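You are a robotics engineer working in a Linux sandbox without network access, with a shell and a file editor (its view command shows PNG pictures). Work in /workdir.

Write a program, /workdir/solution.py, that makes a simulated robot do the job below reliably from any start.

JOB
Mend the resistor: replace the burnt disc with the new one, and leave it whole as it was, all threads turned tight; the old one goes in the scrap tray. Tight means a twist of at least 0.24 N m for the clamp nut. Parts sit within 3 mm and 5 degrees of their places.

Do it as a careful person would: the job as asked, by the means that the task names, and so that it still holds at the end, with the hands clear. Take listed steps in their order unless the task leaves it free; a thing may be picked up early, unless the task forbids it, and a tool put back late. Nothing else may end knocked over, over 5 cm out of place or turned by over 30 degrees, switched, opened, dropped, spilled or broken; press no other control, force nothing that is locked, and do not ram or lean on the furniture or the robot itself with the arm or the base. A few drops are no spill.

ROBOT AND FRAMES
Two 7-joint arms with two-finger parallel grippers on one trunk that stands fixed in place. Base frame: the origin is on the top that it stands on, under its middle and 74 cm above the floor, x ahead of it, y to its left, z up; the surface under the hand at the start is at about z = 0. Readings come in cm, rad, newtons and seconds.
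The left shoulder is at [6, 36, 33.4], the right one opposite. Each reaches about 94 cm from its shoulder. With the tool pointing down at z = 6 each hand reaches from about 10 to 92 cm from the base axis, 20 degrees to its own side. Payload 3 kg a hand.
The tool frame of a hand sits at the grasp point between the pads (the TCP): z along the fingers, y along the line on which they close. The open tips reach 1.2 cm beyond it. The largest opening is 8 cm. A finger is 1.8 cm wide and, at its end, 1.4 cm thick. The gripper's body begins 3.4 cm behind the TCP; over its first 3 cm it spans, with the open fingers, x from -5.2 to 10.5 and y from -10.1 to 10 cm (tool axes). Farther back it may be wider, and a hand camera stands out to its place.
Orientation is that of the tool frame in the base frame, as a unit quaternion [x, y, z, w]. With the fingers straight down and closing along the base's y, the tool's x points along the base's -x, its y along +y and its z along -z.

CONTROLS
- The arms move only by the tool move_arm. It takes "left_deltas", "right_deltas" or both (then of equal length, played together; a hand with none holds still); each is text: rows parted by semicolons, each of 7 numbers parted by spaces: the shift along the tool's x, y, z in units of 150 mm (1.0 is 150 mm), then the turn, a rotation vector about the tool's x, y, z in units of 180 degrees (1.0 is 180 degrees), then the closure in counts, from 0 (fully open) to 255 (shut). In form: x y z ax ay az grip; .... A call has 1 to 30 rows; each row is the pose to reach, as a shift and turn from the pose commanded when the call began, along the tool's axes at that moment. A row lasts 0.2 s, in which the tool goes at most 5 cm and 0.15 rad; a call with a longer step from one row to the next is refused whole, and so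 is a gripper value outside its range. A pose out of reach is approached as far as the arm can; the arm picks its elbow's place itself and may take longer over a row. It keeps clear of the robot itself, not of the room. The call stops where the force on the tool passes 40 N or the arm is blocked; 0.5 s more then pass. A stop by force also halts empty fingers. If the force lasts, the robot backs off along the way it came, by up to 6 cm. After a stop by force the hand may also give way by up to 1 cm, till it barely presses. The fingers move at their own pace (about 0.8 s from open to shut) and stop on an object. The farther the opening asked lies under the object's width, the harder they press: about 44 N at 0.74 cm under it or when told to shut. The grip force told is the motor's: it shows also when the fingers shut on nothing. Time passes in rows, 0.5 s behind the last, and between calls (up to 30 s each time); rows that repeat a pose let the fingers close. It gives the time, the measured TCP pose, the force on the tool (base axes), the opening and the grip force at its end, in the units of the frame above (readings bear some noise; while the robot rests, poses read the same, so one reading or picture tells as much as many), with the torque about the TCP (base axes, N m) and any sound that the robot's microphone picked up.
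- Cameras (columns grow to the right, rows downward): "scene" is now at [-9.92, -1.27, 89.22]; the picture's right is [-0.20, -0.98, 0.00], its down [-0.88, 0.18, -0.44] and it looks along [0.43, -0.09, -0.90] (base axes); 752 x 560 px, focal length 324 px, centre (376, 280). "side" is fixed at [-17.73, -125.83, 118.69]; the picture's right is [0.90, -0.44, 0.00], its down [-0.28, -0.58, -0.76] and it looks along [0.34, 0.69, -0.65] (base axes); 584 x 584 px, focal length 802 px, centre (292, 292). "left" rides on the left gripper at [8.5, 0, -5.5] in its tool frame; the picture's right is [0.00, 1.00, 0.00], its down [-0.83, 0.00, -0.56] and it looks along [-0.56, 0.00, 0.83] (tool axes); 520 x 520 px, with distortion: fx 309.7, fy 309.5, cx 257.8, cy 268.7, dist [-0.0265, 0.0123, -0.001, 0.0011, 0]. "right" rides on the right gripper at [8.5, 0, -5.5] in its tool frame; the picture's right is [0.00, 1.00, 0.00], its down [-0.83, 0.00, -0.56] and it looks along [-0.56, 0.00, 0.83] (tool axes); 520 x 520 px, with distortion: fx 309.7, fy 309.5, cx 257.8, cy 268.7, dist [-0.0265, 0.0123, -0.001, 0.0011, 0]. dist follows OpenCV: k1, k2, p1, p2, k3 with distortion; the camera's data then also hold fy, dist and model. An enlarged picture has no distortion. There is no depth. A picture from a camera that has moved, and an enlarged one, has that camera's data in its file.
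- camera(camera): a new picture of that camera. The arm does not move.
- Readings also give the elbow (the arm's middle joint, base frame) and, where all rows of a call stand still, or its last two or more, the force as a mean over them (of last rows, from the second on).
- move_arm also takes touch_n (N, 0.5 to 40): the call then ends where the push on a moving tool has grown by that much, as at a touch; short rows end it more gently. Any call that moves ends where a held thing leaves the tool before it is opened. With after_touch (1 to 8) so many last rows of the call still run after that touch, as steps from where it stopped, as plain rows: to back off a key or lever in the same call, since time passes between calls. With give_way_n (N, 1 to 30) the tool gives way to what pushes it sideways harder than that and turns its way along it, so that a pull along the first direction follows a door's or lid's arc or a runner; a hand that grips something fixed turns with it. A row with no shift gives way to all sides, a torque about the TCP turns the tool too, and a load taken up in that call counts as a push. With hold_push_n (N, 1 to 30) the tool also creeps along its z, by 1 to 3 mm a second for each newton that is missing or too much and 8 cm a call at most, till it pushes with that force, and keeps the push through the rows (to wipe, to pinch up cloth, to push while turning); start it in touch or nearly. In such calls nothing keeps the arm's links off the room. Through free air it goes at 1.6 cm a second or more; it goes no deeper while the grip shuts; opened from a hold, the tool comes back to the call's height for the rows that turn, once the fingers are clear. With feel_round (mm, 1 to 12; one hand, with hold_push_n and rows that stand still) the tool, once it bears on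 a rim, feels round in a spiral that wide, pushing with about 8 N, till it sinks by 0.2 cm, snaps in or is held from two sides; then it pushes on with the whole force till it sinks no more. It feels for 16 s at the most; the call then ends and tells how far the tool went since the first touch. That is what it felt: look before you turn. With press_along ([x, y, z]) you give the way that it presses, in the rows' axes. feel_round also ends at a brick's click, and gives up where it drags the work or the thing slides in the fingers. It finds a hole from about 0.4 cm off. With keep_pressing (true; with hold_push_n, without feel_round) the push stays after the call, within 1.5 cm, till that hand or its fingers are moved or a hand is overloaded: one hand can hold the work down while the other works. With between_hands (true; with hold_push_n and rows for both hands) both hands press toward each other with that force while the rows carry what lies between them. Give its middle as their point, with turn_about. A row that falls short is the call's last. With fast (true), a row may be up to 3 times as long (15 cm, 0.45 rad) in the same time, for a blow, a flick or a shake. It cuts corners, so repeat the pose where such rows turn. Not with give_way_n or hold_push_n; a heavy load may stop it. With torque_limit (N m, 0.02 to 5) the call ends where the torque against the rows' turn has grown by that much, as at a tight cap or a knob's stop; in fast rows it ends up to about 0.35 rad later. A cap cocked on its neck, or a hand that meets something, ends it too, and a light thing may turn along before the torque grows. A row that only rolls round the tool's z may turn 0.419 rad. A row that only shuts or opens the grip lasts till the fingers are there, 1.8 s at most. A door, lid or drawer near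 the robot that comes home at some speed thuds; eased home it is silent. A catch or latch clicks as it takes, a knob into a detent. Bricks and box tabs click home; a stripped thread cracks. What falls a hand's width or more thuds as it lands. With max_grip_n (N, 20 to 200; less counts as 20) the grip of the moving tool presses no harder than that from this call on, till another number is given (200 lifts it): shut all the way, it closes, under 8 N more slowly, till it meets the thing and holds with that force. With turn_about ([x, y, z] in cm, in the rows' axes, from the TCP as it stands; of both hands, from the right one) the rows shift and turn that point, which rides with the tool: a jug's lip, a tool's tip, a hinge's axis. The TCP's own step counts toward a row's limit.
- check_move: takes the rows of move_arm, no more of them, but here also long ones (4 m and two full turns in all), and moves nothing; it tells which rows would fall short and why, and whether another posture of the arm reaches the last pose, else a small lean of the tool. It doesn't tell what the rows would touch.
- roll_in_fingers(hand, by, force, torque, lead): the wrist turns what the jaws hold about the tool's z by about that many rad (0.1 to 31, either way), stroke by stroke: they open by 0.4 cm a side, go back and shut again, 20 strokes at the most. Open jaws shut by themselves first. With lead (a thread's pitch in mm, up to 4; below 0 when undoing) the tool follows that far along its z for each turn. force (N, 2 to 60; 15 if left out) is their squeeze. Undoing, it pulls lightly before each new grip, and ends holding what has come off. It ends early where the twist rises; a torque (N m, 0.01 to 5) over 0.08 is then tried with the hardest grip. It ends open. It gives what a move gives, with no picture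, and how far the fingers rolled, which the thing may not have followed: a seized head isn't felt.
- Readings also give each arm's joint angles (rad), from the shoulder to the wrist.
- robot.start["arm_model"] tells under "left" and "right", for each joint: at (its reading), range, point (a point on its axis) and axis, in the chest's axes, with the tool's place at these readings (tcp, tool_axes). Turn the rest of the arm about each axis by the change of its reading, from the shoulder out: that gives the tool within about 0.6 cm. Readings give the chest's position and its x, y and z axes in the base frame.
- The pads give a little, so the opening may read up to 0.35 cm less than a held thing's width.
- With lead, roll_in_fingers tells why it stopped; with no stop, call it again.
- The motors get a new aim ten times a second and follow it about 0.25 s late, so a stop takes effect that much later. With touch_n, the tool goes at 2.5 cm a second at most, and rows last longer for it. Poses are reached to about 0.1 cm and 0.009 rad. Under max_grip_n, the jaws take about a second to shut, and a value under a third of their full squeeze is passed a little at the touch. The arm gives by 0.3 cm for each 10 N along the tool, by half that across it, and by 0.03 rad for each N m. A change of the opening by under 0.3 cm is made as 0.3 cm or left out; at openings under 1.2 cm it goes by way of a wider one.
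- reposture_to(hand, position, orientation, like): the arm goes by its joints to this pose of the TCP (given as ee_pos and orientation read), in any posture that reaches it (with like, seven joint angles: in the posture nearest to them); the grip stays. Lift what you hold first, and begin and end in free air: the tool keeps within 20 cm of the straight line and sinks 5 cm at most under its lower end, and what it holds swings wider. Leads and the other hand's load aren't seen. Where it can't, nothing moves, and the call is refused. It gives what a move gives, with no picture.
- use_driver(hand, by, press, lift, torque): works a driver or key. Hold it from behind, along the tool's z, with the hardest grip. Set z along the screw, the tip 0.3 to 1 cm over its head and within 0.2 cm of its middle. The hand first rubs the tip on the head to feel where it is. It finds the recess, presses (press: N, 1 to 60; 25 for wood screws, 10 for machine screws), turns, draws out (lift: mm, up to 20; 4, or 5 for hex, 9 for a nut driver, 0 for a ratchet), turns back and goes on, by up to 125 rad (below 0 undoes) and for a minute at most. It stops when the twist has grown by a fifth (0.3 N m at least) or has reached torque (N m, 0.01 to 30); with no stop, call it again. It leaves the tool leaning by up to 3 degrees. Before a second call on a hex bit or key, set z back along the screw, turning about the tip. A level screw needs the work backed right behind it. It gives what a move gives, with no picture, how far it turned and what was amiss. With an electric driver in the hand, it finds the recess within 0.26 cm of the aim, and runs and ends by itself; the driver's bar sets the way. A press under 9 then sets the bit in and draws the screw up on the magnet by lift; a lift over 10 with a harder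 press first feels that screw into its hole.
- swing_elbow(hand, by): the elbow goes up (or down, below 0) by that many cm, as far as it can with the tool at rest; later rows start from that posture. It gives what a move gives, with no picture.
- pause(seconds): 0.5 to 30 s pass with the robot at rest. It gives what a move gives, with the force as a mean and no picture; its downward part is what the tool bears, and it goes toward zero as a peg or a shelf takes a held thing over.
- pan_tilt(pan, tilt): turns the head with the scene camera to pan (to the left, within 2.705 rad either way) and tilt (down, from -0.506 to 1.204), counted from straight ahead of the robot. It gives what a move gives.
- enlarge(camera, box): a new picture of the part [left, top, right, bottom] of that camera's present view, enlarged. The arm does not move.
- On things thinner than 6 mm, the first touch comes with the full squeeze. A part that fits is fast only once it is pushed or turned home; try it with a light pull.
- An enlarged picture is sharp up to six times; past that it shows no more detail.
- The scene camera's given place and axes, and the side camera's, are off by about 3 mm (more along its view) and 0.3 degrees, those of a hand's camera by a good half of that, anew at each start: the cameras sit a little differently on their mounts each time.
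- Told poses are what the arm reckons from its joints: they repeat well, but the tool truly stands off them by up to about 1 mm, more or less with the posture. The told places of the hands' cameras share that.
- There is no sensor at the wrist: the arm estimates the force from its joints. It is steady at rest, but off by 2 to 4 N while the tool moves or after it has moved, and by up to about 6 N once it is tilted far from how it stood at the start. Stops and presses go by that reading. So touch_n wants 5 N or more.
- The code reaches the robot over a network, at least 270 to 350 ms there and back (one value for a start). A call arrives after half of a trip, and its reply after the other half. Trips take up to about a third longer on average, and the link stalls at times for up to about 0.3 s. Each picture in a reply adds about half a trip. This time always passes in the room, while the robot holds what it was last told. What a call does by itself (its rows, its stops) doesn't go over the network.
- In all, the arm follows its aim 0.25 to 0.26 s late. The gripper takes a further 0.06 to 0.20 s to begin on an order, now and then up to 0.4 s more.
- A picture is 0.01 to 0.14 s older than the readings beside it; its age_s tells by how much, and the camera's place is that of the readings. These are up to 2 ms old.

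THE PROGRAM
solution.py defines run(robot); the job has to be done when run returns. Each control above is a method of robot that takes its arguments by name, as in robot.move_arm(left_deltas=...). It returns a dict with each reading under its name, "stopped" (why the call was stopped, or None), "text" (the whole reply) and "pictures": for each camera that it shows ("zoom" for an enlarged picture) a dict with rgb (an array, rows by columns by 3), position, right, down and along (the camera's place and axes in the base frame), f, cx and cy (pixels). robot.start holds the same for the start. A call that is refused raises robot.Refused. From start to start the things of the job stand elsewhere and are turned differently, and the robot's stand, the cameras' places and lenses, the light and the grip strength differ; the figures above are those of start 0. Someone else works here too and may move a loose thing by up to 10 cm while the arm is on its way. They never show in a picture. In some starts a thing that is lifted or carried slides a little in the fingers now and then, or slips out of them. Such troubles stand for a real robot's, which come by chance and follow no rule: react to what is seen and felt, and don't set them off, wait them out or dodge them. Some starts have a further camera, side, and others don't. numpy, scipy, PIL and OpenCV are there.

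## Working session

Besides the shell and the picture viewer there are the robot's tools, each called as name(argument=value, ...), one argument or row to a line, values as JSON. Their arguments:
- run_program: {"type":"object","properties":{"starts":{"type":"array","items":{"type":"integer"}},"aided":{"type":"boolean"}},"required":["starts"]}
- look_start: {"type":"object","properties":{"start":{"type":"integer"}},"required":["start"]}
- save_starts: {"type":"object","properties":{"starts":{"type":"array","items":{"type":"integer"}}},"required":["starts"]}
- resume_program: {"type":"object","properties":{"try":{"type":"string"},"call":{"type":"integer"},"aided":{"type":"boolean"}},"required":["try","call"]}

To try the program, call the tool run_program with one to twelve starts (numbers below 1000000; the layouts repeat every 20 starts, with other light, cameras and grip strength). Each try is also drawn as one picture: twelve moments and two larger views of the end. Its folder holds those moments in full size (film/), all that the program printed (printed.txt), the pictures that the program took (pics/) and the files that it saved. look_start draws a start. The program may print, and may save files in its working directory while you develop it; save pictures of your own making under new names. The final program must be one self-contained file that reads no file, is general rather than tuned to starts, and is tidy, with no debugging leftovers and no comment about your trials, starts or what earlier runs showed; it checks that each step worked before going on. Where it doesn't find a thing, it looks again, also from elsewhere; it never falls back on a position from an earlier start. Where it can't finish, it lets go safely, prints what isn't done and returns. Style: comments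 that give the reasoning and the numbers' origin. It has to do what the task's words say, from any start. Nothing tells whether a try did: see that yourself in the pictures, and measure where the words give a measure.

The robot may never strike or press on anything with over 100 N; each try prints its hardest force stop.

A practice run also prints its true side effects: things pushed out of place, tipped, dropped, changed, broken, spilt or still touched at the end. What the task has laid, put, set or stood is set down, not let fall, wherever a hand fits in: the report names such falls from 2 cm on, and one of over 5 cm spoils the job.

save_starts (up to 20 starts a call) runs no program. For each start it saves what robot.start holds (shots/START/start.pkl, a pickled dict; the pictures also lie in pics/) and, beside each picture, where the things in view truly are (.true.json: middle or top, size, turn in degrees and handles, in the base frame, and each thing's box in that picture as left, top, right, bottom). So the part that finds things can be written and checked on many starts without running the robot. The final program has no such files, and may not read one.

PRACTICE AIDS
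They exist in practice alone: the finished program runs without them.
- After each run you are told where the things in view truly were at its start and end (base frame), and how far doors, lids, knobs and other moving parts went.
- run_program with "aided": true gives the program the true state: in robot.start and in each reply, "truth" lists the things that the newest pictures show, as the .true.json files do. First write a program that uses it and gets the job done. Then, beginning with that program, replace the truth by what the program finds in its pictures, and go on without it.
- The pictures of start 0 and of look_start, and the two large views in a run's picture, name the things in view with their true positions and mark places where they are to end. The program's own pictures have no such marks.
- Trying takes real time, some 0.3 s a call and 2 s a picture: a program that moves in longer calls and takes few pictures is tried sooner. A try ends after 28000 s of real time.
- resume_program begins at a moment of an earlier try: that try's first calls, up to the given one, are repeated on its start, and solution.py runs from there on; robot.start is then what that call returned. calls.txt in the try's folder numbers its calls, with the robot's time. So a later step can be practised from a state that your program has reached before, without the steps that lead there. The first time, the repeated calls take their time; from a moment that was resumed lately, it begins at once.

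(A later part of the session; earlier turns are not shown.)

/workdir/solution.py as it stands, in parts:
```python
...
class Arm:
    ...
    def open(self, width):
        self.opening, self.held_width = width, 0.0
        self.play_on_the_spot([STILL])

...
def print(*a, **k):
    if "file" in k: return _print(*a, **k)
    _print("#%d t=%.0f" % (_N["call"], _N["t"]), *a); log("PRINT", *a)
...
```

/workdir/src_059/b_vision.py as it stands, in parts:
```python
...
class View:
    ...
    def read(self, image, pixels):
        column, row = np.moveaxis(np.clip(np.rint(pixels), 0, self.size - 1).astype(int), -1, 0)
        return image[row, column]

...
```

```bash
cd /workdir && cp -r src src_062 && ./build.sh && awk 'length>100' solution.py; python3 -m pyflakes solution.py 2>&1 | head; python3 - <<'EOF'
import ast,re,collections
s=open('/workdir/solution.py').read(); t=ast.parse(s)
names=set()
for n in ast.walk(t):
    if isinstance(n,(ast.FunctionDef,ast.ClassDef)): names.add(n.name)
    if isinstance(n,ast.Name) and isinstance(n.ctx,ast.Store): names.add(n.id)
    if isinstance(n,ast.Attribute) and isinstance(n.ctx,ast.Store): names.add(n.attr)
    if isinstance(n,ast.arg): names.add(n.arg)
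print([n for n in names if len(re.findall(r'\b'+n+r'\b',s))<2])
EOF
grep -n -i -E "truth|open\(\"|pickle|start [0-9]|trial|earlier run|debug" solution.py; cat src/b_vision.py src/c_plan.py
```

```text
1440 solution.py
python3.13: No module named pyflakes
[]
# ----------------------------------------------------------------------------------------------
# Seeing
# ----------------------------------------------------------------------------------------------

GOOD_FIT = 0.7     # a true outline has an edge nearly all along it, a chance one on about half


class View:
    """An enlarged picture (these have no distortion) with its camera."""

    def __init__(self, picture, shift=0.0, gain=1.0):
        # The mat tells the light's strength and tint; where little of it shows, the old gain holds.
        rgb = np.asarray(picture["rgb"], float)
        greenish = (rgb[..., 1] > 1.15 * rgb[..., 0]) & (rgb[..., 1] > 1.05 * rgb[..., 2])
        self.gain = MAT_COLOUR / np.median(rgb[greenish], 0) if greenish.mean() > 0.15 else gain
        self.rgb = (rgb * self.gain).astype(np.float32)
        self.eye = np.asarray(picture["position"], float) + shift
        self.axes = np.array([picture["right"], picture["down"], picture["along"]], float)
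        self.f = picture["f"]
        self.centre = np.array([picture["cx"], picture["cy"]]) - 0.5
        self.size = np.array(self.rgb.shape[1::-1])
        self._blurred = {}

    def pixels(self, points):
        local = (points - self.eye) @ self.axes.T
        return self.centre + self.f * local[..., :2] / np.maximum(local[..., 2:], 0.1)

    def scale(self, point):
        """Pixels per cm at this point."""
        return self.f / max((point - self.eye) @ self.axes[2], 1.0)

    def shows(self, pixels):
        return np.all((pixels >= 2) & (pixels <= self.size - 3), axis=-1)

    def box_round(self, point, radius):
        """The part of this picture to enlarge; beyond six times there is no more detail."""
        half = self.size * np.clip(radius * self.scale(point) / self.size[1], 1 / 12, 1 / 2)
        middle = np.clip(self.pixels(point), half, self.size - half)
        return np.rint(np.r_[middle - half, middle + half]).astype(int).tolist()

    def read(self, image, pixels):
        column, row = np.moveaxis(np.clip(np.rint(pixels), 0, self.size - 1).astype(int), -1, 0)
        return image[row, column]

    def share_of(self, colour, points):
        return has_colour(self.read(self.rgb, self.pixels(points)), colour).mean()

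    def tones(self, blur):
        """The blurred logarithm of the colours: its steps are the same in dim and bright light."""
        blur = round(max(blur, 1.0) * 2) / 2
        if blur not in self._blurred:
            self._blurred[blur] = cv2.GaussianBlur(np.log(self.rgb + 15), (0, 0), blur)
        return self._blurred[blur], blur


def has_colour(rgb, name):
    """Colour classes by channel ratios, which shadows leave nearly unchanged.

    In plain light a sound face is about 110 bright and a burnt one 50: "black" parts the two.
    "grey" and "dark" are wider, for pictures whose exposure is not known.
    """
    r, g, b = np.moveaxis(np.asarray(rgb, float) + 4, -1, 0)
    top, low = np.maximum(np.maximum(r, g), b), np.minimum(np.minimum(r, g), b)
    mat = (g > 1.22 * r) & (g > 1.02 * b)
    return {"mat": mat,
            "red": r > 2.0 * g,
            "brass": (r > 1.6 * b) & (g > 1.35 * b) & (r < 2.0 * g) & ~mat,
            "grey": (top < 1.45 * low) & (top > 55) & ~mat,
            "white": (top < 1.4 * low) & (low > 120),
            "dark": (top < 92) & ~mat,
            "black": (top < 78) & ~mat}[name]


def frame_about(axis):
    """A rotation matrix whose third column is this axis."""
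    first = unit(np.cross(np.eye(3)[np.argmin(np.abs(axis))], axis))
    return np.stack([first, np.cross(axis, first), axis], axis=1)


def in_sight(points, eye, drums):
    """Which points no drum hides from the eye; all in the drums' own frame."""
    ray = eye - points
    rise = np.where(np.abs(ray[:, 2]) < 1e-6, 1e-6, ray[:, 2])
    nearest = -np.sum(points[:, :2] * ray[:, :2], 1) / (np.sum(ray[:, :2] ** 2, 1) + 1e-9)
    seen = np.ones(len(points), bool)
    for radius, low, high in drums:
        # The drum is shrunk by 0.2 mm, so that it does not hide the points on its own skin.
        ends = np.sort([(low + 0.02 - points[:, 2]) / rise, (high - 0.02 - points[:, 2]) / rise], 0)
        first, last = np.maximum(ends[0], 0), np.minimum(ends[1], 1)
        closest = points[:, :2] + np.clip(nearest, first, last)[:, None] * ray[:, :2]
        seen &= (first >= last) | (np.hypot(*closest.T) > radius - 0.02)
    return seen


def outline(shape, base, axis, eye, spacing=0.15):
    """Points and tangents along those edges of a round body that the eye can see."""
    drums, rings = shape
    frame = frame_about(axis)
    eye = (eye - base) @ frame
    points, tangents = [], []
    for radius, z in rings:
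        a = np.linspace(0, 2 * np.pi, int(2 * np.pi * max(radius, 0.9) / spacing), endpoint=False)
        points.append(np.stack([radius * np.cos(a), radius * np.sin(a), np.full_like(a, z)], 1))
        tangents.append(np.stack([-np.sin(a), np.cos(a), np.zeros_like(a)], 1))
    away, bearing = np.hypot(eye[0], eye[1]), np.arctan2(eye[1], eye[0])
    steepness = away / np.linalg.norm(eye - UP * rings[-1][1])
    for radius, low, high in drums:
        if away > radius + 1 and radius > 1:
            z = np.arange(low + 0.2, high - 0.15, spacing / steepness)
            for a in bearing + np.array([-1, 1]) * np.arccos(radius / away):
                points.append(np.outer(z, UP) + radius * np.array([np.cos(a), np.sin(a), 0]))
                tangents.append(np.tile(UP, (len(z), 1)))
    points, tangents = np.vstack(points), np.vstack(tangents)
    seen = in_sight(points, eye, drums)
    return base + points[seen] @ frame.T, tangents[seen] @ frame.T


def across_edge(view, points, tangents):
    along = unit(view.pixels(points + 0.01 * tangents) - view.pixels(points) + 1e-9)
    return np.stack([-along[:, 1], along[:, 0]], axis=1)


def edge_scores(view, shape, base, axis, offsets, step):
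    """For each offset of the body, how well the picture's edges run along its outline (0 to 1)."""
    points, tangents = outline(shape, base, axis, view.eye, spacing=0.3)
    tones, blur = view.tones(0.6 * step * view.scale(points.mean(0)))
    pixels = view.pixels(points + offsets[:, None])

    def step_along(direction):
        ahead, behind = (view.read(tones, pixels + s * blur * direction) for s in (1, -1))
        return np.linalg.norm(ahead - behind, axis=-1)

    # Busy print has steps in all directions; a true edge has none along itself.
    normal = across_edge(view, points, tangents)
    contrast = np.maximum(step_along(normal) - step_along(normal[:, ::-1] * [1, -1]), 0)
    shown = view.shows(pixels)
    count = np.maximum(shown.sum(1), len(points) / 2)
    return np.sum(shown * contrast / (contrast + 0.15), 1) / count


def nearest_edges(view, pixels, normal, window):
    """How many pixels along each normal the likeliest edge lies, and whether there is one."""
    tones, blur = view.tones(window / 6)
    ticks = np.arange(-int(window) - 2, int(window) + 3)
    line = (pixels[:, None] + ticks[:, None] * normal[:, None]).astype(np.float32)
    profile = cv2.remap(tones, line, None, cv2.INTER_LINEAR, borderMode=cv2.BORDER_REPLICATE)
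    slope = np.linalg.norm(np.gradient(profile, axis=1), axis=-1) * (blur + 1)
    before, here, after = slope[:, :-2], slope[:, 1:-1], slope[:, 2:]
    merit = (here >= before) * (here > after) * (here > 0.04) * here / (here + 0.1)
    merit = merit * np.exp(-(ticks[1:-1] / window) ** 2)
    pick = np.arange(len(pixels)), merit.argmax(1)
    bend = before[pick] - 2 * here[pick] + after[pick] - 1e-9
    return ticks[1:-1][pick[1]] + 0.5 * (before[pick] - after[pick]) / bend, merit[pick] > 0


@dataclass
class Fit:
    base: np.ndarray      # middle of the underside
    axis: np.ndarray
    share: float          # of the outline that has an edge on it


def refine(view, shape, base, axis, height_doubt, hinge=None):
    """Draw the outline onto the picture's edges: robust least squares in a narrowing window.

    The body may shift freely in the level plane, by about height_doubt upward, and, where a hinge
    direction is given, tip about that.
    """
    start, tipped, top = base, 0.0, shape[1][-1][1]
    for window_cm in (0.25, 0.18, 0.12, 0.09, 0.06, 0.05, 0.04):
        points, tangents = outline(shape, base, axis, view.eye)
        shown = view.shows(view.pixels(points))
        if shown.sum() < 40:
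            return Fit(base, axis, 0.0)
        points, tangents = points[shown], tangents[shown]
        pivot, pixels = base + top * axis, view.pixels(points)
        scale = view.scale(pivot)
        window = max(window_cm * scale, 2.0)
        normal = across_edge(view, points, tangents)
        miss, found = nearest_edges(view, pixels, normal, window)
        motions = [*np.eye(3), np.zeros(3) if hinge is None else np.cross(hinge, points - pivot)]
        rates = np.stack([np.sum((view.pixels(points + 0.01 * m) - pixels) * normal, 1) / 0.01
                          for m in motions], axis=1)
        # Neighbouring edge points err together, so each counts as if it were 1 mm uncertain.
        prior = (0.1 * scale / np.array([5.0, 5.0, height_doubt, 0.15])) ** 2
        so_far, change = np.r_[base - start, tipped], np.zeros(4)
        for _ in range(4):
            weight = found / (1 + (3 * (miss - rates @ change) / window) ** 2) ** 2
            change = np.linalg.solve((rates.T * weight) @ rates + np.diag(prior),
                                     (rates.T * weight) @ miss - prior * so_far)
        if hinge is not None:
            axis, tipped = Rotation.from_rotvec(hinge * change[3]).apply(axis), tipped + change[3]
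        base = pivot + change[:3] - top * axis
    on_edge = found & (np.abs(miss - rates @ change) < max(0.04 * scale, 1.0))
    return Fit(base, axis, on_edge.mean())


def fit_near(view, shape, base, reach, height_doubt=0.1, axis=UP):
    """The best fits of a body within reach of this place, the likeliest first."""
    step = 0.3
    tiles = grid(max(reach - 2, 0), 5.0)      # the outline changes little within one tile
    offsets = grid(min(reach, 2.4), step)
    peaks = []
    for tile in base + tiles:
        if view.shows(view.pixels(tile + axis * shape[1][-1][1])):
            scores = edge_scores(view, shape, tile, axis, offsets, step)
            for _ in range(2):
                best = offsets[scores.argmax()]
                peaks.append((scores.max(), tile + best))
                scores = scores * (np.linalg.norm(offsets - best, axis=1) > 1.5 * step)
    peaks.sort(key=lambda peak: -peak[0])
    places = [base] + [place for _, place in peaks[:3 + int(reach / 2)]]
    fits = [refine(view, shape, place, axis, height_doubt) for place in places]
    if height_doubt > 0.1:
        # Nearer or farther along the line of sight, the outline can catch on the wrong edges.
        best = max(fits, key=lambda fit: fit.share).base
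        sight = unit(best + axis * shape[1][-1][1] - view.eye)
        fits += [refine(view, shape, best + sight * by, axis, height_doubt)
                 for by in (-0.6, -0.3, 0.3, 0.6)]
    return sorted(fits, key=lambda fit: -fit.share)


def face_of(kind, base):
    """Points on the upper face of a part."""
    return base + UP * kind.height + circle(0.7 * kind.radius)


def underside(kind, axis):
    """From the spot that bears a part to its underside. On its side, the nut lies on its knob."""
    if abs(axis[2]) < 0.5:
        radius, low, high = kind.drums[-1]
        return UP * radius - axis * (low + high) / 2
    return UP * kind.height * (axis[2] < 0)


def sightings(view, kind, near, reach, axes=(UP,)):
    """Such parts within reach of this place, likeliest first, based at the spots that bear them."""
    seen = []
    for axis in axes:
        for fit in fit_near(view, kind.shape, near + underside(kind, axis), reach, 0.3, axis):
            if abs(axis[2]) < 0.5 and fit.share > GOOD_FIT / 2:
                fit = refine(view, kind.shape, fit.base, axis, 0.1, hinge=UP)
            spot = fit.base - underside(kind, fit.axis)
            if fit.share > GOOD_FIT and view.share_of(kind.colour, face_of(kind, spot)) > 0.5:
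                seen.append(Fit(spot, fit.axis, fit.share))
    return sorted(seen, key=lambda fit: -fit.share)


def rectangle(depth, width, z):
    """Points round a level rectangle."""
    ticks = np.linspace(-0.5, 0.5, 6)
    border = [(a, b) for a in ticks for b in ticks if max(abs(a), abs(b)) == 0.5]
    return np.array([(a * depth, b * width, z) for a, b in border])


def box_marks(size, colour):
    """Its colour just inside a box's outline, and mat just outside."""
    depth, width, height = size
    inside = [rectangle(depth - inset, width - inset, height / 2) for inset in (1.4, 4.0)]
    return (np.vstack(inside), colour), (rectangle(depth + 2, width + 2, height / 2), "mat")


def leaflet_marks():
    """Paper on the leaning sheet, and mat before its foot and beside its lower half."""
    depth, width, height = LEAFLET

    def on_sheet(ups, acrosses):
        return [((u - 0.5) * depth, a * width, u * height) for u in ups for a in acrosses]

    across = np.linspace(-0.48, 0.48, 9)
    before = [(-depth / 2 - 1.0, a * width, 0) for a in across]
    return ((np.array(on_sheet((0.03, 0.25, 0.5, 0.95), across)), "white"),
            (np.array(before + on_sheet((0.05, 0.15, 0.25, 0.35), (-0.525, 0.525))), "mat"))


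def match_marks(view, marks, near, reach):
    """Where on the mat and how turned the marks best meet their colours, and how well (0 to 1)."""
    layers = [cv2.GaussianBlur(has_colour(view.rgb, name).astype(np.float32), (0, 0),
                               0.4 * view.scale(near)) for _, name in marks]
    yaw, turn = 0.0, 90.0
    for step, turn_step in ((1.5, 10.0), (0.5, 3.0), (0.2, 1.0)):
        places, yaws = near + grid(reach, step), yaw + np.arange(-turn, turn + 0.1, turn_step)
        places = places[on_mat(places, FOOT[1] / 2)]
        scores = np.ones((len(yaws), len(places)))
        for score, angle in zip(scores, yaws):
            for (points, _), layer in zip(marks, layers):
                pixels = view.pixels(places[:, None] + points @ turned(angle).T)
                score *= np.mean(view.read(layer, pixels) * view.shows(pixels), axis=1)
        row, column = np.unravel_index(scores.argmax(), scores.shape)
        near, yaw, reach, turn = places[column], yaws[row], 1.5 * step, turn_step
    return near, yaw, scores.max()


# ----------------------------------------------------------------------------------------------
# Planning: from which side the hand comes
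# ----------------------------------------------------------------------------------------------

TRAVEL = 22.5      # TCP height on the way: a held disc then passes 2.8 cm over the nut
OVERPASS = 32.0    # the same for the leaflet's top


@dataclass(frozen=True)
class Pose:
    """At lean 0 the fingers point down; with lean the hand tips toward its yaw, camera on top."""
    point: np.ndarray
    yaw: float
    lean: float = 0.0

    @property
    def axes(self):
        return Rotation.from_euler("ZY", [self.yaw, 180 + self.lean], degrees=True).as_matrix()

    def at(self, point):
        return Pose(point, self.yaw, self.lean)

    def at_height(self, z):
        return self.at(flat(self.point) + z * UP)

    def above(self, rise):
        return self.at(self.point + rise * UP)

    def toward(self, other, share):
        return Pose(self.point + share * (other.point - self.point),
                    self.yaw + share * (other.yaw - self.yaw),
                    self.lean + share * (other.lean - self.lean))


def box_gap(beyond):
    """The distance from a box (below 0 inside), from how far a point lies beyond each side."""
    return np.linalg.norm(np.maximum(beyond, 0), axis=-1) + np.minimum(beyond.max(-1), 0)


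@dataclass
class Solid:
    """An upright box or round post that the hand has to keep clear of."""
    centre: np.ndarray        # of its underside
    yaw: float
    size: tuple               # depth, width, height
    radius: float = 0.0       # added on all sides: a post is a box of no depth and width
    hollow: bool = False      # only its walls count

    def level_gap(self, points):
        local = (points - self.centre) @ turned(self.yaw)
        return box_gap(np.abs(local[..., :2]) - np.array(self.size[:2]) / 2) - self.radius

    def gap(self, points):
        level = self.level_gap(points)
        if self.hollow:
            level = np.abs(level + 0.2) - 0.2
        half = self.size[2] / 2
        return box_gap(np.stack([level, np.abs(points[..., 2] - self.centre[2] - half) - half], -1))


def post(centre, radius, height):
    return Solid(np.asarray(centre, float), 0.0, (0.0, 0.0, height), radius)


def leaflet_solids(centre, yaw):
    """The leaning sheet as a flight of steps with a margin; its stand ends 6 cm behind its top."""
    depth, width, height = LEAFLET
    return [Solid(centre + heading(yaw) * (3 + low * depth / 2) + UP * low * height, yaw,
                  ((1 - low) * depth + 6, width, height / 8), radius=1.5)
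            for low in np.arange(8) / 8]


def hand_balls(opening):
    """The hand as balls (x, y, z, radius) in the tool frame, from its given sizes and pictures."""
    fingers = [(0, side * (opening / 2 + out), z, radius)
               for side in (-1, 1) for out, z, radius in ((0.7, 0.2, 1.0), (1.2, -2.0, 1.4))]
    palm = [(x, y, -4.6, 1.2) for x in (-1, 1) for y in np.linspace(-9, 9, 9)]
    ridge = [(x, y, z, 1.05) for x, z in ((-2.9, -4.8), (-4.4, -5.2))      # opposite the camera
             for y in np.linspace(-7, 7, 9)]
    body = [(0, y, -8.5, 3.2) for y in np.linspace(-7, 7, 5)]
    camera = [(8.8, 0, -6.2, 2.3), (5.5, 0, -9.0, 2.0)]
    wrist = [(0, 0, z, 4.6) for z in (-13, -17, -21, -25)]
    return np.array(fingers + palm + ridge + body + camera + wrist, float)


class Linkage:
    """The arm's joints, worked out for many postures at once."""

    def __init__(self, start, side):
        self.model = {key: np.array(item, float) for key, item in start["arm_model"][side].items()}
        self.chest = (np.array(start["chest position"], float),
                      np.array(start["chest axes"], float).T)

    def forward(self, angles):
        """The TCP, the tool's axes, and each joint's point and axis."""
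        shift, turn = (np.repeat([part], len(angles), axis=0) for part in self.chest)
        joints, axes = [], []
        for point, axis, change in zip(self.model["point"], unit(self.model["axis"]),
                                       (angles - self.model["at"]).T):
            joints.append(shift + turn @ point)
            axes.append(turn @ axis)
            turn = turn @ Rotation.from_rotvec(np.outer(change, axis)).as_matrix()
            shift = joints[-1] - turn @ point
        return (shift + turn @ self.model["tcp"], turn @ self.model["tool_axes"].T,
                np.stack(joints, axis=1), np.stack(axes, axis=1))

    def leeway(self, angles):
        """How far each joint is from its nearer stop, in rad."""
        low, high = self.model["range"].T
        return np.minimum(angles - low, high - angles)

    def reach(self, angles, points, tools):
        """Damped least squares toward these poses; gives the angles and the miss in cm."""
        lever = 30.0      # cm per rad, to weigh turns against shifts
        low, high = self.model["range"].T
        for _ in range(12):
            tcp, tool, joints, axes = self.forward(angles)
            twist = Rotation.from_matrix(tools @ tool.transpose(0, 2, 1)).as_rotvec()
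            error = np.hstack([(points - tcp) / lever, twist])[..., None]
            shifts = np.cross(axes, tcp[:, None] - joints) / lever
            rates = np.dstack([shifts, axes]).transpose(0, 2, 1)
            inverse = np.linalg.solve(rates @ rates.transpose(0, 2, 1) + 1e-3 * np.eye(6),
                                      rates).transpose(0, 2, 1)
            # The spare freedom goes to keeping off the stops and keeping the elbow up.
            wish = 0.2 * np.sign(low + high - 2 * angles) * np.exp(-4 * self.leeway(angles))
            wish[:, 2] -= 0.05 * angles[:, 2]
            change = wish + (inverse @ (error - rates @ wish[..., None]))[..., 0]
            change /= np.maximum(np.abs(change).max(axis=1, keepdims=True) / 0.2, 1)
            angles = np.clip(angles + change, low, high)
        return angles, lever * np.linalg.norm(error[..., 0], axis=1)

    def rehearse(self, angles, ways, opening, solids):
        """For each way (a list of poses): the least gap to any solid, and the least leeway."""
        angles = np.tile(angles, (len(ways), 1))
        balls = hand_balls(opening)
        # The forearm is 12 cm thick, and the arm may put it 2 cm from where it is reckoned here.
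        # Toward the wrist it bulges to one side, where the sixth joint's housing stands out 13 cm.
        up, out = np.array([(0, 0), (0.25, 0), (0.5, 0), (0, 8), (0.25, 5)]).T[..., None]
        radii = np.r_[balls[:, 3], np.full(len(up), 8.0)]
        gap, leeway = np.full((2, len(ways)), np.inf)
        for poses in zip(*ways):
            points = np.array([pose.point for pose in poses])
            tools = np.array([pose.axes for pose in poses])
            angles, miss = self.reach(angles, points, tools)
            _, _, joints, axes = self.forward(angles)
            elbow, wrist = joints[:, 3:4], joints[:, 5:6]
            forearm = wrist + up * (elbow - wrist) + out * axes[:, 5:6]
            hand = points[:, None] + balls[:, :3] @ tools.transpose(0, 2, 1)
            centres = np.hstack([hand, forearm])
            gaps = [(solid.gap(centres) - radii).min(axis=1) for solid in solids]
            gap = np.min([gap, forearm[..., 2].min(axis=1) - radii[-1], *gaps], axis=0)
            leeway = np.minimum(leeway, np.where(miss < 1.0, self.leeway(angles).min(axis=1), -1))
        return gap, leeway
```

run_program(
  starts=[300,301,302,303,304,305,306,307,308,309],
)

```text
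start 300: the program ran to its end; ended at 653 s after 371 calls; force stops 0; side effects: none; picture: runs/063_start300/film.png
truly, at the start (base frame, cm): blue disc middle [31.0, -5.5, 6.1], turned -90.0 degrees; cooling fin middle [31.0, -5.5, 7.9], turned -90.0 degrees; new disc middle [33.5, 28.3, 1.5], turned 18.0 degrees; cooling fin middle [31.0, -5.5, 11.5], turned -90.0 degrees; blue disc middle [31.0, -5.5, 13.3], turned -90.0 degrees; brass pressure plate middle [31.0, -5.5, 15.0], turned -90.0 degrees; clamp nut middle [31.0, -5.5, 16.5], turned -90.0 degrees; burnt disc middle [31.0, -5.5, 9.7], turned -90.0 degrees; pulse scrap top [33.0, -34.5, 0.4], turned -90.0 degrees; leaflet middle [58.9, -15.3, 13.3], turned -86.0 degrees; scrap tray middle [33.0, -34.5, 1.5], turned -90.0 degrees
truly, at the end (base frame, cm): blue disc middle [31.0, -5.4, 6.1], turned -91.0 degrees; cooling fin middle [31.0, -5.4, 7.9], turned -91.0 degrees; new disc middle [31.0, -5.4, 9.7], turned 17.0 degrees; cooling fin middle [31.0, -5.4, 11.5], turned 45.0 degrees; blue disc middle [31.0, -5.4, 13.3], turned -90.0 degrees; brass pressure plate middle [31.0, -5.4, 15.0], turned 74.0 degrees; clamp nut middle [31.0, -5.4, 16.5], turned -147.0 degrees; burnt disc middle [32.9, -34.5, 1.5], turned -165.0 degrees; pulse scrap top [33.0, -34.5, 0.4], turned -90.0 degrees
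The resistor is mended, and the burnt disc is in the scrap tray.

start 301: the program ran to its end; ended at 624 s after 335 calls; force stops 0; side effects: none; picture: runs/063_start301/film.png
truly, at the start (base frame, cm): blue disc middle [31.0, -10.5, 6.1], turned -90.0 degrees; cooling fin middle [31.0, -10.5, 7.9], turned -90.0 degrees; new disc middle [20.8, 7.2, 1.5], turned -10.0 degrees; cooling fin middle [31.0, -10.5, 11.5], turned -90.0 degrees; blue disc middle [31.0, -10.5, 13.3], turned -90.0 degrees; brass pressure plate middle [31.0, -10.5, 15.0], turned -90.0 degrees; clamp nut middle [31.0, -10.5, 16.5], turned -90.0 degrees; burnt disc middle [31.0, -10.5, 9.7], turned -90.0 degrees; pulse scrap top [33.0, -39.5, 0.4], turned -90.0 degrees; leaflet middle [54.8, -6.7, 13.3], turned -91.0 degrees; scrap tray middle [33.0, -39.5, 1.5], turned -90.0 degrees
truly, at the end (base frame, cm): blue disc middle [31.1, -10.5, 6.1], turned -91.0 degrees; cooling fin middle [31.1, -10.5, 7.9], turned -92.0 degrees; new disc middle [31.1, -10.5, 9.7], turned -15.0 degrees; cooling fin middle [31.1, -10.5, 11.5], turned -92.0 degrees; blue disc middle [31.1, -10.5, 13.3], turned 64.0 degrees; brass pressure plate middle [31.1, -10.5, 15.0], turned -94.0 degrees; clamp nut middle [31.1, -10.5, 16.5], turned -168.0 degrees; burnt disc middle [32.5, -38.5, 1.5], turned -135.0 degrees; pulse scrap top [33.0, -39.5, 0.4], turned -90.0 degrees
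The resistor is mended, and the burnt disc is in the scrap tray.

start 302: the program ran to its end; ended at 678 s after 358 calls; force stops 0; side effects: none; picture: runs/063_start302/film.png
truly, at the start (base frame, cm): blue disc middle [26.0, -5.5, 6.1], turned -90.0 degrees; cooling fin middle [26.0, -5.5, 7.9], turned -90.0 degrees; new disc middle [19.2, 22.8, 1.5], turned 30.0 degrees; cooling fin middle [26.0, -5.5, 11.5], turned -90.0 degrees; blue disc middle [26.0, -5.5, 13.3], turned -90.0 degrees; brass pressure plate middle [26.0, -5.5, 15.0], turned -90.0 degrees; clamp nut middle [26.0, -5.5, 16.5], turned -90.0 degrees; burnt disc middle [26.0, -5.5, 9.7], turned -90.0 degrees; pulse scrap top [28.0, -34.5, 0.4], turned -90.0 degrees; leaflet middle [52.5, -15.7, 13.3], turned -76.0 degrees
truly, at the end (base frame, cm): blue disc middle [26.0, -5.5, 6.1], turned -90.0 degrees; cooling fin middle [26.0, -5.5, 7.9], turned -90.0 degrees; new disc middle [26.0, -5.5, 9.7], turned -16.0 degrees; cooling fin middle [26.0, -5.5, 11.5], turned 95.0 degrees; blue disc middle [26.1, -5.5, 13.3], turned -91.0 degrees; brass pressure plate middle [26.1, -5.5, 15.0], turned 37.0 degrees; clamp nut middle [26.0, -5.5, 16.5], turned -142.0 degrees; burnt disc middle [28.0, -34.6, 1.5], turned -159.0 degrees; pulse scrap top [28.0, -34.5, 0.4], turned -90.0 degrees
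Setback: the part slipped out of the fingers.
The resistor is mended, and the burnt disc is in the scrap tray.

start 303: the program ran to its end; ended at 658 s after 353 calls; force stops 0; side effects: none; picture: runs/063_start303/film.png
truly, at the start (base frame, cm): blue disc middle [31.0, -5.5, 6.1], turned -90.0 degrees; cooling fin middle [31.0, -5.5, 7.9], turned -90.0 degrees; new disc middle [22.0, 13.3, 1.5], turned -30.0 degrees; cooling fin middle [31.0, -5.5, 11.5], turned -90.0 degrees; blue disc middle [31.0, -5.5, 13.3], turned -90.0 degrees; brass pressure plate middle [31.0, -5.5, 15.0], turned -90.0 degrees; clamp nut middle [31.0, -5.5, 16.5], turned -90.0 degrees; burnt disc middle [31.0, -5.5, 9.7], turned -90.0 degrees; pulse scrap top [33.0, -34.5, 0.4], turned -90.0 degrees; leaflet middle [56.2, -4.7, 13.3], turned -94.0 degrees; scrap tray middle [33.0, -34.5, 1.5], turned -90.0 degrees; resistor foot middle [31.0, -5.5, 8.5], turned -90.0 degrees
truly, at the end (base frame, cm): blue disc middle [31.1, -5.4, 6.1], turned -89.0 degrees; cooling fin middle [31.1, -5.4, 7.9], turned -89.0 degrees; new disc middle [31.1, -5.4, 9.7], turned -30.0 degrees; cooling fin middle [31.0, -5.4, 11.5], turned 47.0 degrees; blue disc middle [31.1, -5.4, 13.3], turned -89.0 degrees; brass pressure plate middle [31.1, -5.4, 15.0], turned 0.0 degrees; clamp nut middle [31.1, -5.4, 16.5], turned -84.0 degrees; burnt disc middle [33.1, -34.4, 1.5], turned -132.0 degrees; pulse scrap top [33.0, -34.5, 0.4], turned -90.0 degrees
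Setback: the arm fell short of a pose.
The resistor is mended, and the burnt disc is in the scrap tray.

start 304: the program ran to its end; ended at 615 s after 335 calls; force stops 0; side effects: none; picture: runs/063_start304/film.png
truly, at the start (base frame, cm): blue disc middle [31.0, -0.5, 6.1], turned -90.0 degrees; cooling fin middle [31.0, -0.5, 7.9], turned -90.0 degrees; new disc middle [26.2, 24.8, 1.5], turned -33.0 degrees; cooling fin middle [31.0, -0.5, 11.5], turned -90.0 degrees; blue disc middle [31.0, -0.5, 13.3], turned -90.0 degrees; brass pressure plate middle [31.0, -0.5, 15.0], turned -90.0 degrees; clamp nut middle [31.0, -0.5, 16.5], turned -90.0 degrees; burnt disc middle [31.0, -0.5, 9.7], turned -90.0 degrees; pulse scrap top [33.0, -29.5, 0.4], turned -90.0 degrees; leaflet middle [55.8, 1.8, 13.3], turned -86.0 degrees; scrap tray middle [33.0, -29.5, 1.5], turned -90.0 degrees
truly, at the end (base frame, cm): blue disc middle [31.1, -0.5, 6.1], turned -90.0 degrees; cooling fin middle [31.1, -0.5, 7.9], turned -90.0 degrees; new disc middle [31.1, -0.5, 9.7], turned -79.0 degrees; cooling fin middle [31.1, -0.5, 11.5], turned 31.0 degrees; blue disc middle [31.1, -0.6, 13.3], turned 126.0 degrees; brass pressure plate middle [31.1, -0.5, 15.0], turned -72.0 degrees; clamp nut middle [31.1, -0.5, 16.5], turned 146.0 degrees; burnt disc middle [34.3, -29.7, 1.5], turned 150.0 degrees; pulse scrap top [33.0, -29.5, 0.4], turned -90.0 degrees
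Setback: the top disc is not where it was.
The resistor is mended, and the burnt disc is in the scrap tray.

start 305: the program ran to its end; ended at 600 s after 335 calls; force stops 0; side effects: none; picture: runs/063_start305/film.png
truly, at the start (base frame, cm): blue disc middle [31.0, -0.5, 6.1], turned -90.0 degrees; cooling fin middle [31.0, -0.5, 7.9], turned -90.0 degrees; new disc middle [27.9, 29.7, 1.5], turned 11.0 degrees; cooling fin middle [31.0, -0.5, 11.5], turned -90.0 degrees; blue disc middle [31.0, -0.5, 13.3], turned -90.0 degrees; brass pressure plate middle [31.0, -0.5, 15.0], turned -90.0 degrees; clamp nut middle [31.0, -0.5, 16.5], turned -90.0 degrees; burnt disc middle [31.0, -0.5, 9.7], turned -90.0 degrees; pulse scrap top [33.0, -29.5, 0.4], turned -90.0 degrees; leaflet middle [57.2, -1.4, 13.3], turned -79.0 degrees
truly, at the end (base frame, cm): blue disc middle [31.1, -0.5, 6.1], turned -90.0 degrees; cooling fin middle [31.1, -0.5, 7.9], turned -90.0 degrees; new disc middle [31.1, -0.5, 9.7], turned 11.0 degrees; cooling fin middle [31.1, -0.5, 11.5], turned -120.0 degrees; blue disc middle [31.1, -0.5, 13.3], turned -90.0 degrees; brass pressure plate middle [31.1, -0.5, 15.0], turned -80.0 degrees; clamp nut middle [31.1, -0.5, 16.5], turned 133.0 degrees; burnt disc middle [33.0, -29.8, 1.5], turned -165.0 degrees; pulse scrap top [33.0, -29.5, 0.4], turned -90.0 degrees
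The resistor is mended, and the burnt disc is in the scrap tray.

start 306: the program ran to its end; ended at 587 s after 335 calls; force stops 0; side effects: none; picture: runs/063_start306/film.png
truly, at the start (base frame, cm): blue disc middle [31.0, 4.5, 6.1], turned -90.0 degrees; cooling fin middle [31.0, 4.5, 7.9], turned -90.0 degrees; new disc middle [42.2, 25.6, 1.5], turned 34.0 degrees; cooling fin middle [31.0, 4.5, 11.5], turned -90.0 degrees; blue disc middle [31.0, 4.5, 13.3], turned -90.0 degrees; brass pressure plate middle [31.0, 4.5, 15.0], turned -90.0 degrees; clamp nut middle [31.0, 4.5, 16.5], turned -90.0 degrees; burnt disc middle [31.0, 4.5, 9.7], turned -90.0 degrees; pulse scrap top [33.0, -24.5, 0.4], turned -90.0 degrees; leaflet middle [55.5, -7.3, 13.3], turned -97.0 degrees; spares dish middle [42.2, 25.6, 0.8], turned -56.0 degrees
truly, at the end (base frame, cm): blue disc middle [31.1, 4.5, 6.1], turned -91.0 degrees; cooling fin middle [31.1, 4.5, 7.9], turned -91.0 degrees; new disc middle [31.1, 4.5, 9.7], turned 33.0 degrees; cooling fin middle [31.1, 4.5, 11.5], turned 44.0 degrees; blue disc middle [31.1, 4.5, 13.3], turned -62.0 degrees; brass pressure plate middle [31.1, 4.5, 15.0], turned 13.0 degrees; clamp nut middle [31.1, 4.5, 16.5], turned -115.0 degrees; burnt disc middle [33.0, -24.4, 1.5], turned -119.0 degrees; pulse scrap top [33.0, -24.5, 0.4], turned -90.0 degrees
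The resistor is mended, and the burnt disc is in the scrap tray.

start 307: the program ran to its end; ended at 583 s after 327 calls; force stops 0; side effects: none; picture: runs/063_start307/film.png
truly, at the start (base frame, cm): blue disc middle [26.0, -0.5, 6.1], turned -90.0 degrees; cooling fin middle [26.0, -0.5, 7.9], turned -90.0 degrees; new disc middle [23.2, 16.5, 1.5], turned -25.0 degrees; cooling fin middle [26.0, -0.5, 11.5], turned -90.0 degrees; blue disc middle [26.0, -0.5, 13.3], turned -90.0 degrees; brass pressure plate middle [26.0, -0.5, 15.0], turned -90.0 degrees; clamp nut middle [26.0, -0.5, 16.5], turned -90.0 degrees; burnt disc middle [26.0, -0.5, 9.7], turned -90.0 degrees; pulse scrap top [28.0, -29.5, 0.4], turned -90.0 degrees; leaflet middle [51.6, -3.3, 13.3], turned -105.0 degrees; scrap tray middle [28.0, -29.5, 1.5], turned -90.0 degrees
truly, at the end (base frame, cm): blue disc middle [25.9, -0.4, 6.1], turned -91.0 degrees; cooling fin middle [25.9, -0.4, 7.9], turned -91.0 degrees; new disc middle [25.9, -0.4, 9.7], turned -26.0 degrees; cooling fin middle [25.9, -0.3, 11.5], turned -106.0 degrees; blue disc middle [25.9, -0.3, 13.3], turned -137.0 degrees; brass pressure plate middle [25.9, -0.3, 15.0], turned -104.0 degrees; clamp nut middle [25.9, -0.4, 16.5], turned 167.0 degrees; burnt disc middle [27.9, -29.4, 1.5], turned -165.0 degrees; pulse scrap top [28.0, -29.5, 0.4], turned -90.0 degrees
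The resistor is mended, and the burnt disc is in the scrap tray.

start 308: the program ran to its end; ended at 703 s after 377 calls; force stops 0; side effects: none; picture: runs/063_start308/film.png
truly, at the start (base frame, cm): blue disc middle [26.0, 4.5, 6.1], turned -90.0 degrees; cooling fin middle [26.0, 4.5, 7.9], turned -90.0 degrees; new disc middle [25.9, 23.1, 1.5], turned 12.0 degrees; cooling fin middle [26.0, 4.5, 11.5], turned -90.0 degrees; blue disc middle [26.0, 4.5, 13.3], turned -90.0 degrees; brass pressure plate middle [26.0, 4.5, 15.0], turned -90.0 degrees; clamp nut middle [26.0, 4.5, 16.5], turned -90.0 degrees; burnt disc middle [26.0, 4.5, 9.7], turned -90.0 degrees; pulse scrap top [28.0, -24.5, 0.4], turned -90.0 degrees; leaflet middle [56.3, 3.8, 13.3], turned -93.0 degrees
truly, at the end (base frame, cm): blue disc middle [26.1, 4.4, 6.1], turned -92.0 degrees; cooling fin middle [26.1, 4.4, 7.9], turned -92.0 degrees; new disc middle [26.1, 4.5, 9.7], turned 11.0 degrees; cooling fin middle [26.1, 4.4, 11.5], turned 14.0 degrees; blue disc middle [26.0, 4.4, 13.3], turned -136.0 degrees; brass pressure plate middle [26.1, 4.4, 15.0], turned -116.0 degrees; clamp nut middle [26.1, 4.4, 16.5], turned 40.0 degrees; burnt disc middle [29.5, -24.5, 1.5], turned 107.0 degrees; pulse scrap top [28.0, -24.5, 0.4], turned -90.0 degrees
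Setback: the arm was stopped (stopped in row 1 (right hand): the arm was blocked (arm near the robot's body); the commanded pose is now the measured one).
Setback: the fingers did not get round the upper fin.
Setback: the upper fin is not where it was.
The resistor is mended, and the burnt disc is in the scrap tray.

start 309: the program ran to its end; ended at 652 s after 348 calls; force stops 0; side effects: none; picture: runs/063_start309/film.png
truly, at the start (base frame, cm): blue disc middle [26.0, -0.5, 6.1], turned -90.0 degrees; cooling fin middle [26.0, -0.5, 7.9], turned -90.0 degrees; new disc middle [26.5, 19.7, 1.5], turned -20.0 degrees; cooling fin middle [26.0, -0.5, 11.5], turned -90.0 degrees; blue disc middle [26.0, -0.5, 13.3], turned -90.0 degrees; brass pressure plate middle [26.0, -0.5, 15.0], turned -90.0 degrees; clamp nut middle [26.0, -0.5, 16.5], turned -90.0 degrees; burnt disc middle [26.0, -0.5, 9.7], turned -90.0 degrees; pulse scrap top [28.0, -29.5, 0.4], turned -90.0 degrees; leaflet middle [49.9, -11.1, 13.3], turned -89.0 degrees; scrap tray middle [28.0, -29.5, 1.5], turned -90.0 degrees
truly, at the end (base frame, cm): blue disc middle [25.9, -0.1, 6.1], turned -94.0 degrees; cooling fin middle [25.9, -0.1, 7.9], turned -94.0 degrees; new disc middle [25.9, -0.1, 9.7], turned -25.0 degrees; cooling fin middle [25.9, -0.1, 11.5], turned 41.0 degrees; blue disc middle [25.9, -0.1, 13.3], turned -95.0 degrees; brass pressure plate middle [25.8, -0.1, 15.0], turned -99.0 degrees; clamp nut middle [25.8, -0.1, 16.5], turned -137.0 degrees; burnt disc middle [27.7, -29.7, 1.5], turned 180.0 degrees; pulse scrap top [28.0, -29.5, 0.4], turned -90.0 degrees
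Setback: the part slipped out of the fingers.
The resistor is mended, and the burnt disc is in the scrap tray.
```

```bash
cd /workdir && ls runs/063_start308 | head; grep -n -i -E "stop|block|short" runs/063_start308/calls.txt | cut -c1-220 | head -40; echo; head -5 runs/063_start308/calls.txt | cut -c1-300
```

```text
calls.txt
film
film.png
pics
printed.txt
solution.py

1 3.0 s move_arm
2 3.3 s check_move
3 7.9 s move_arm
4 9.2 s reposture_to
5 9.5 s enlarge
```

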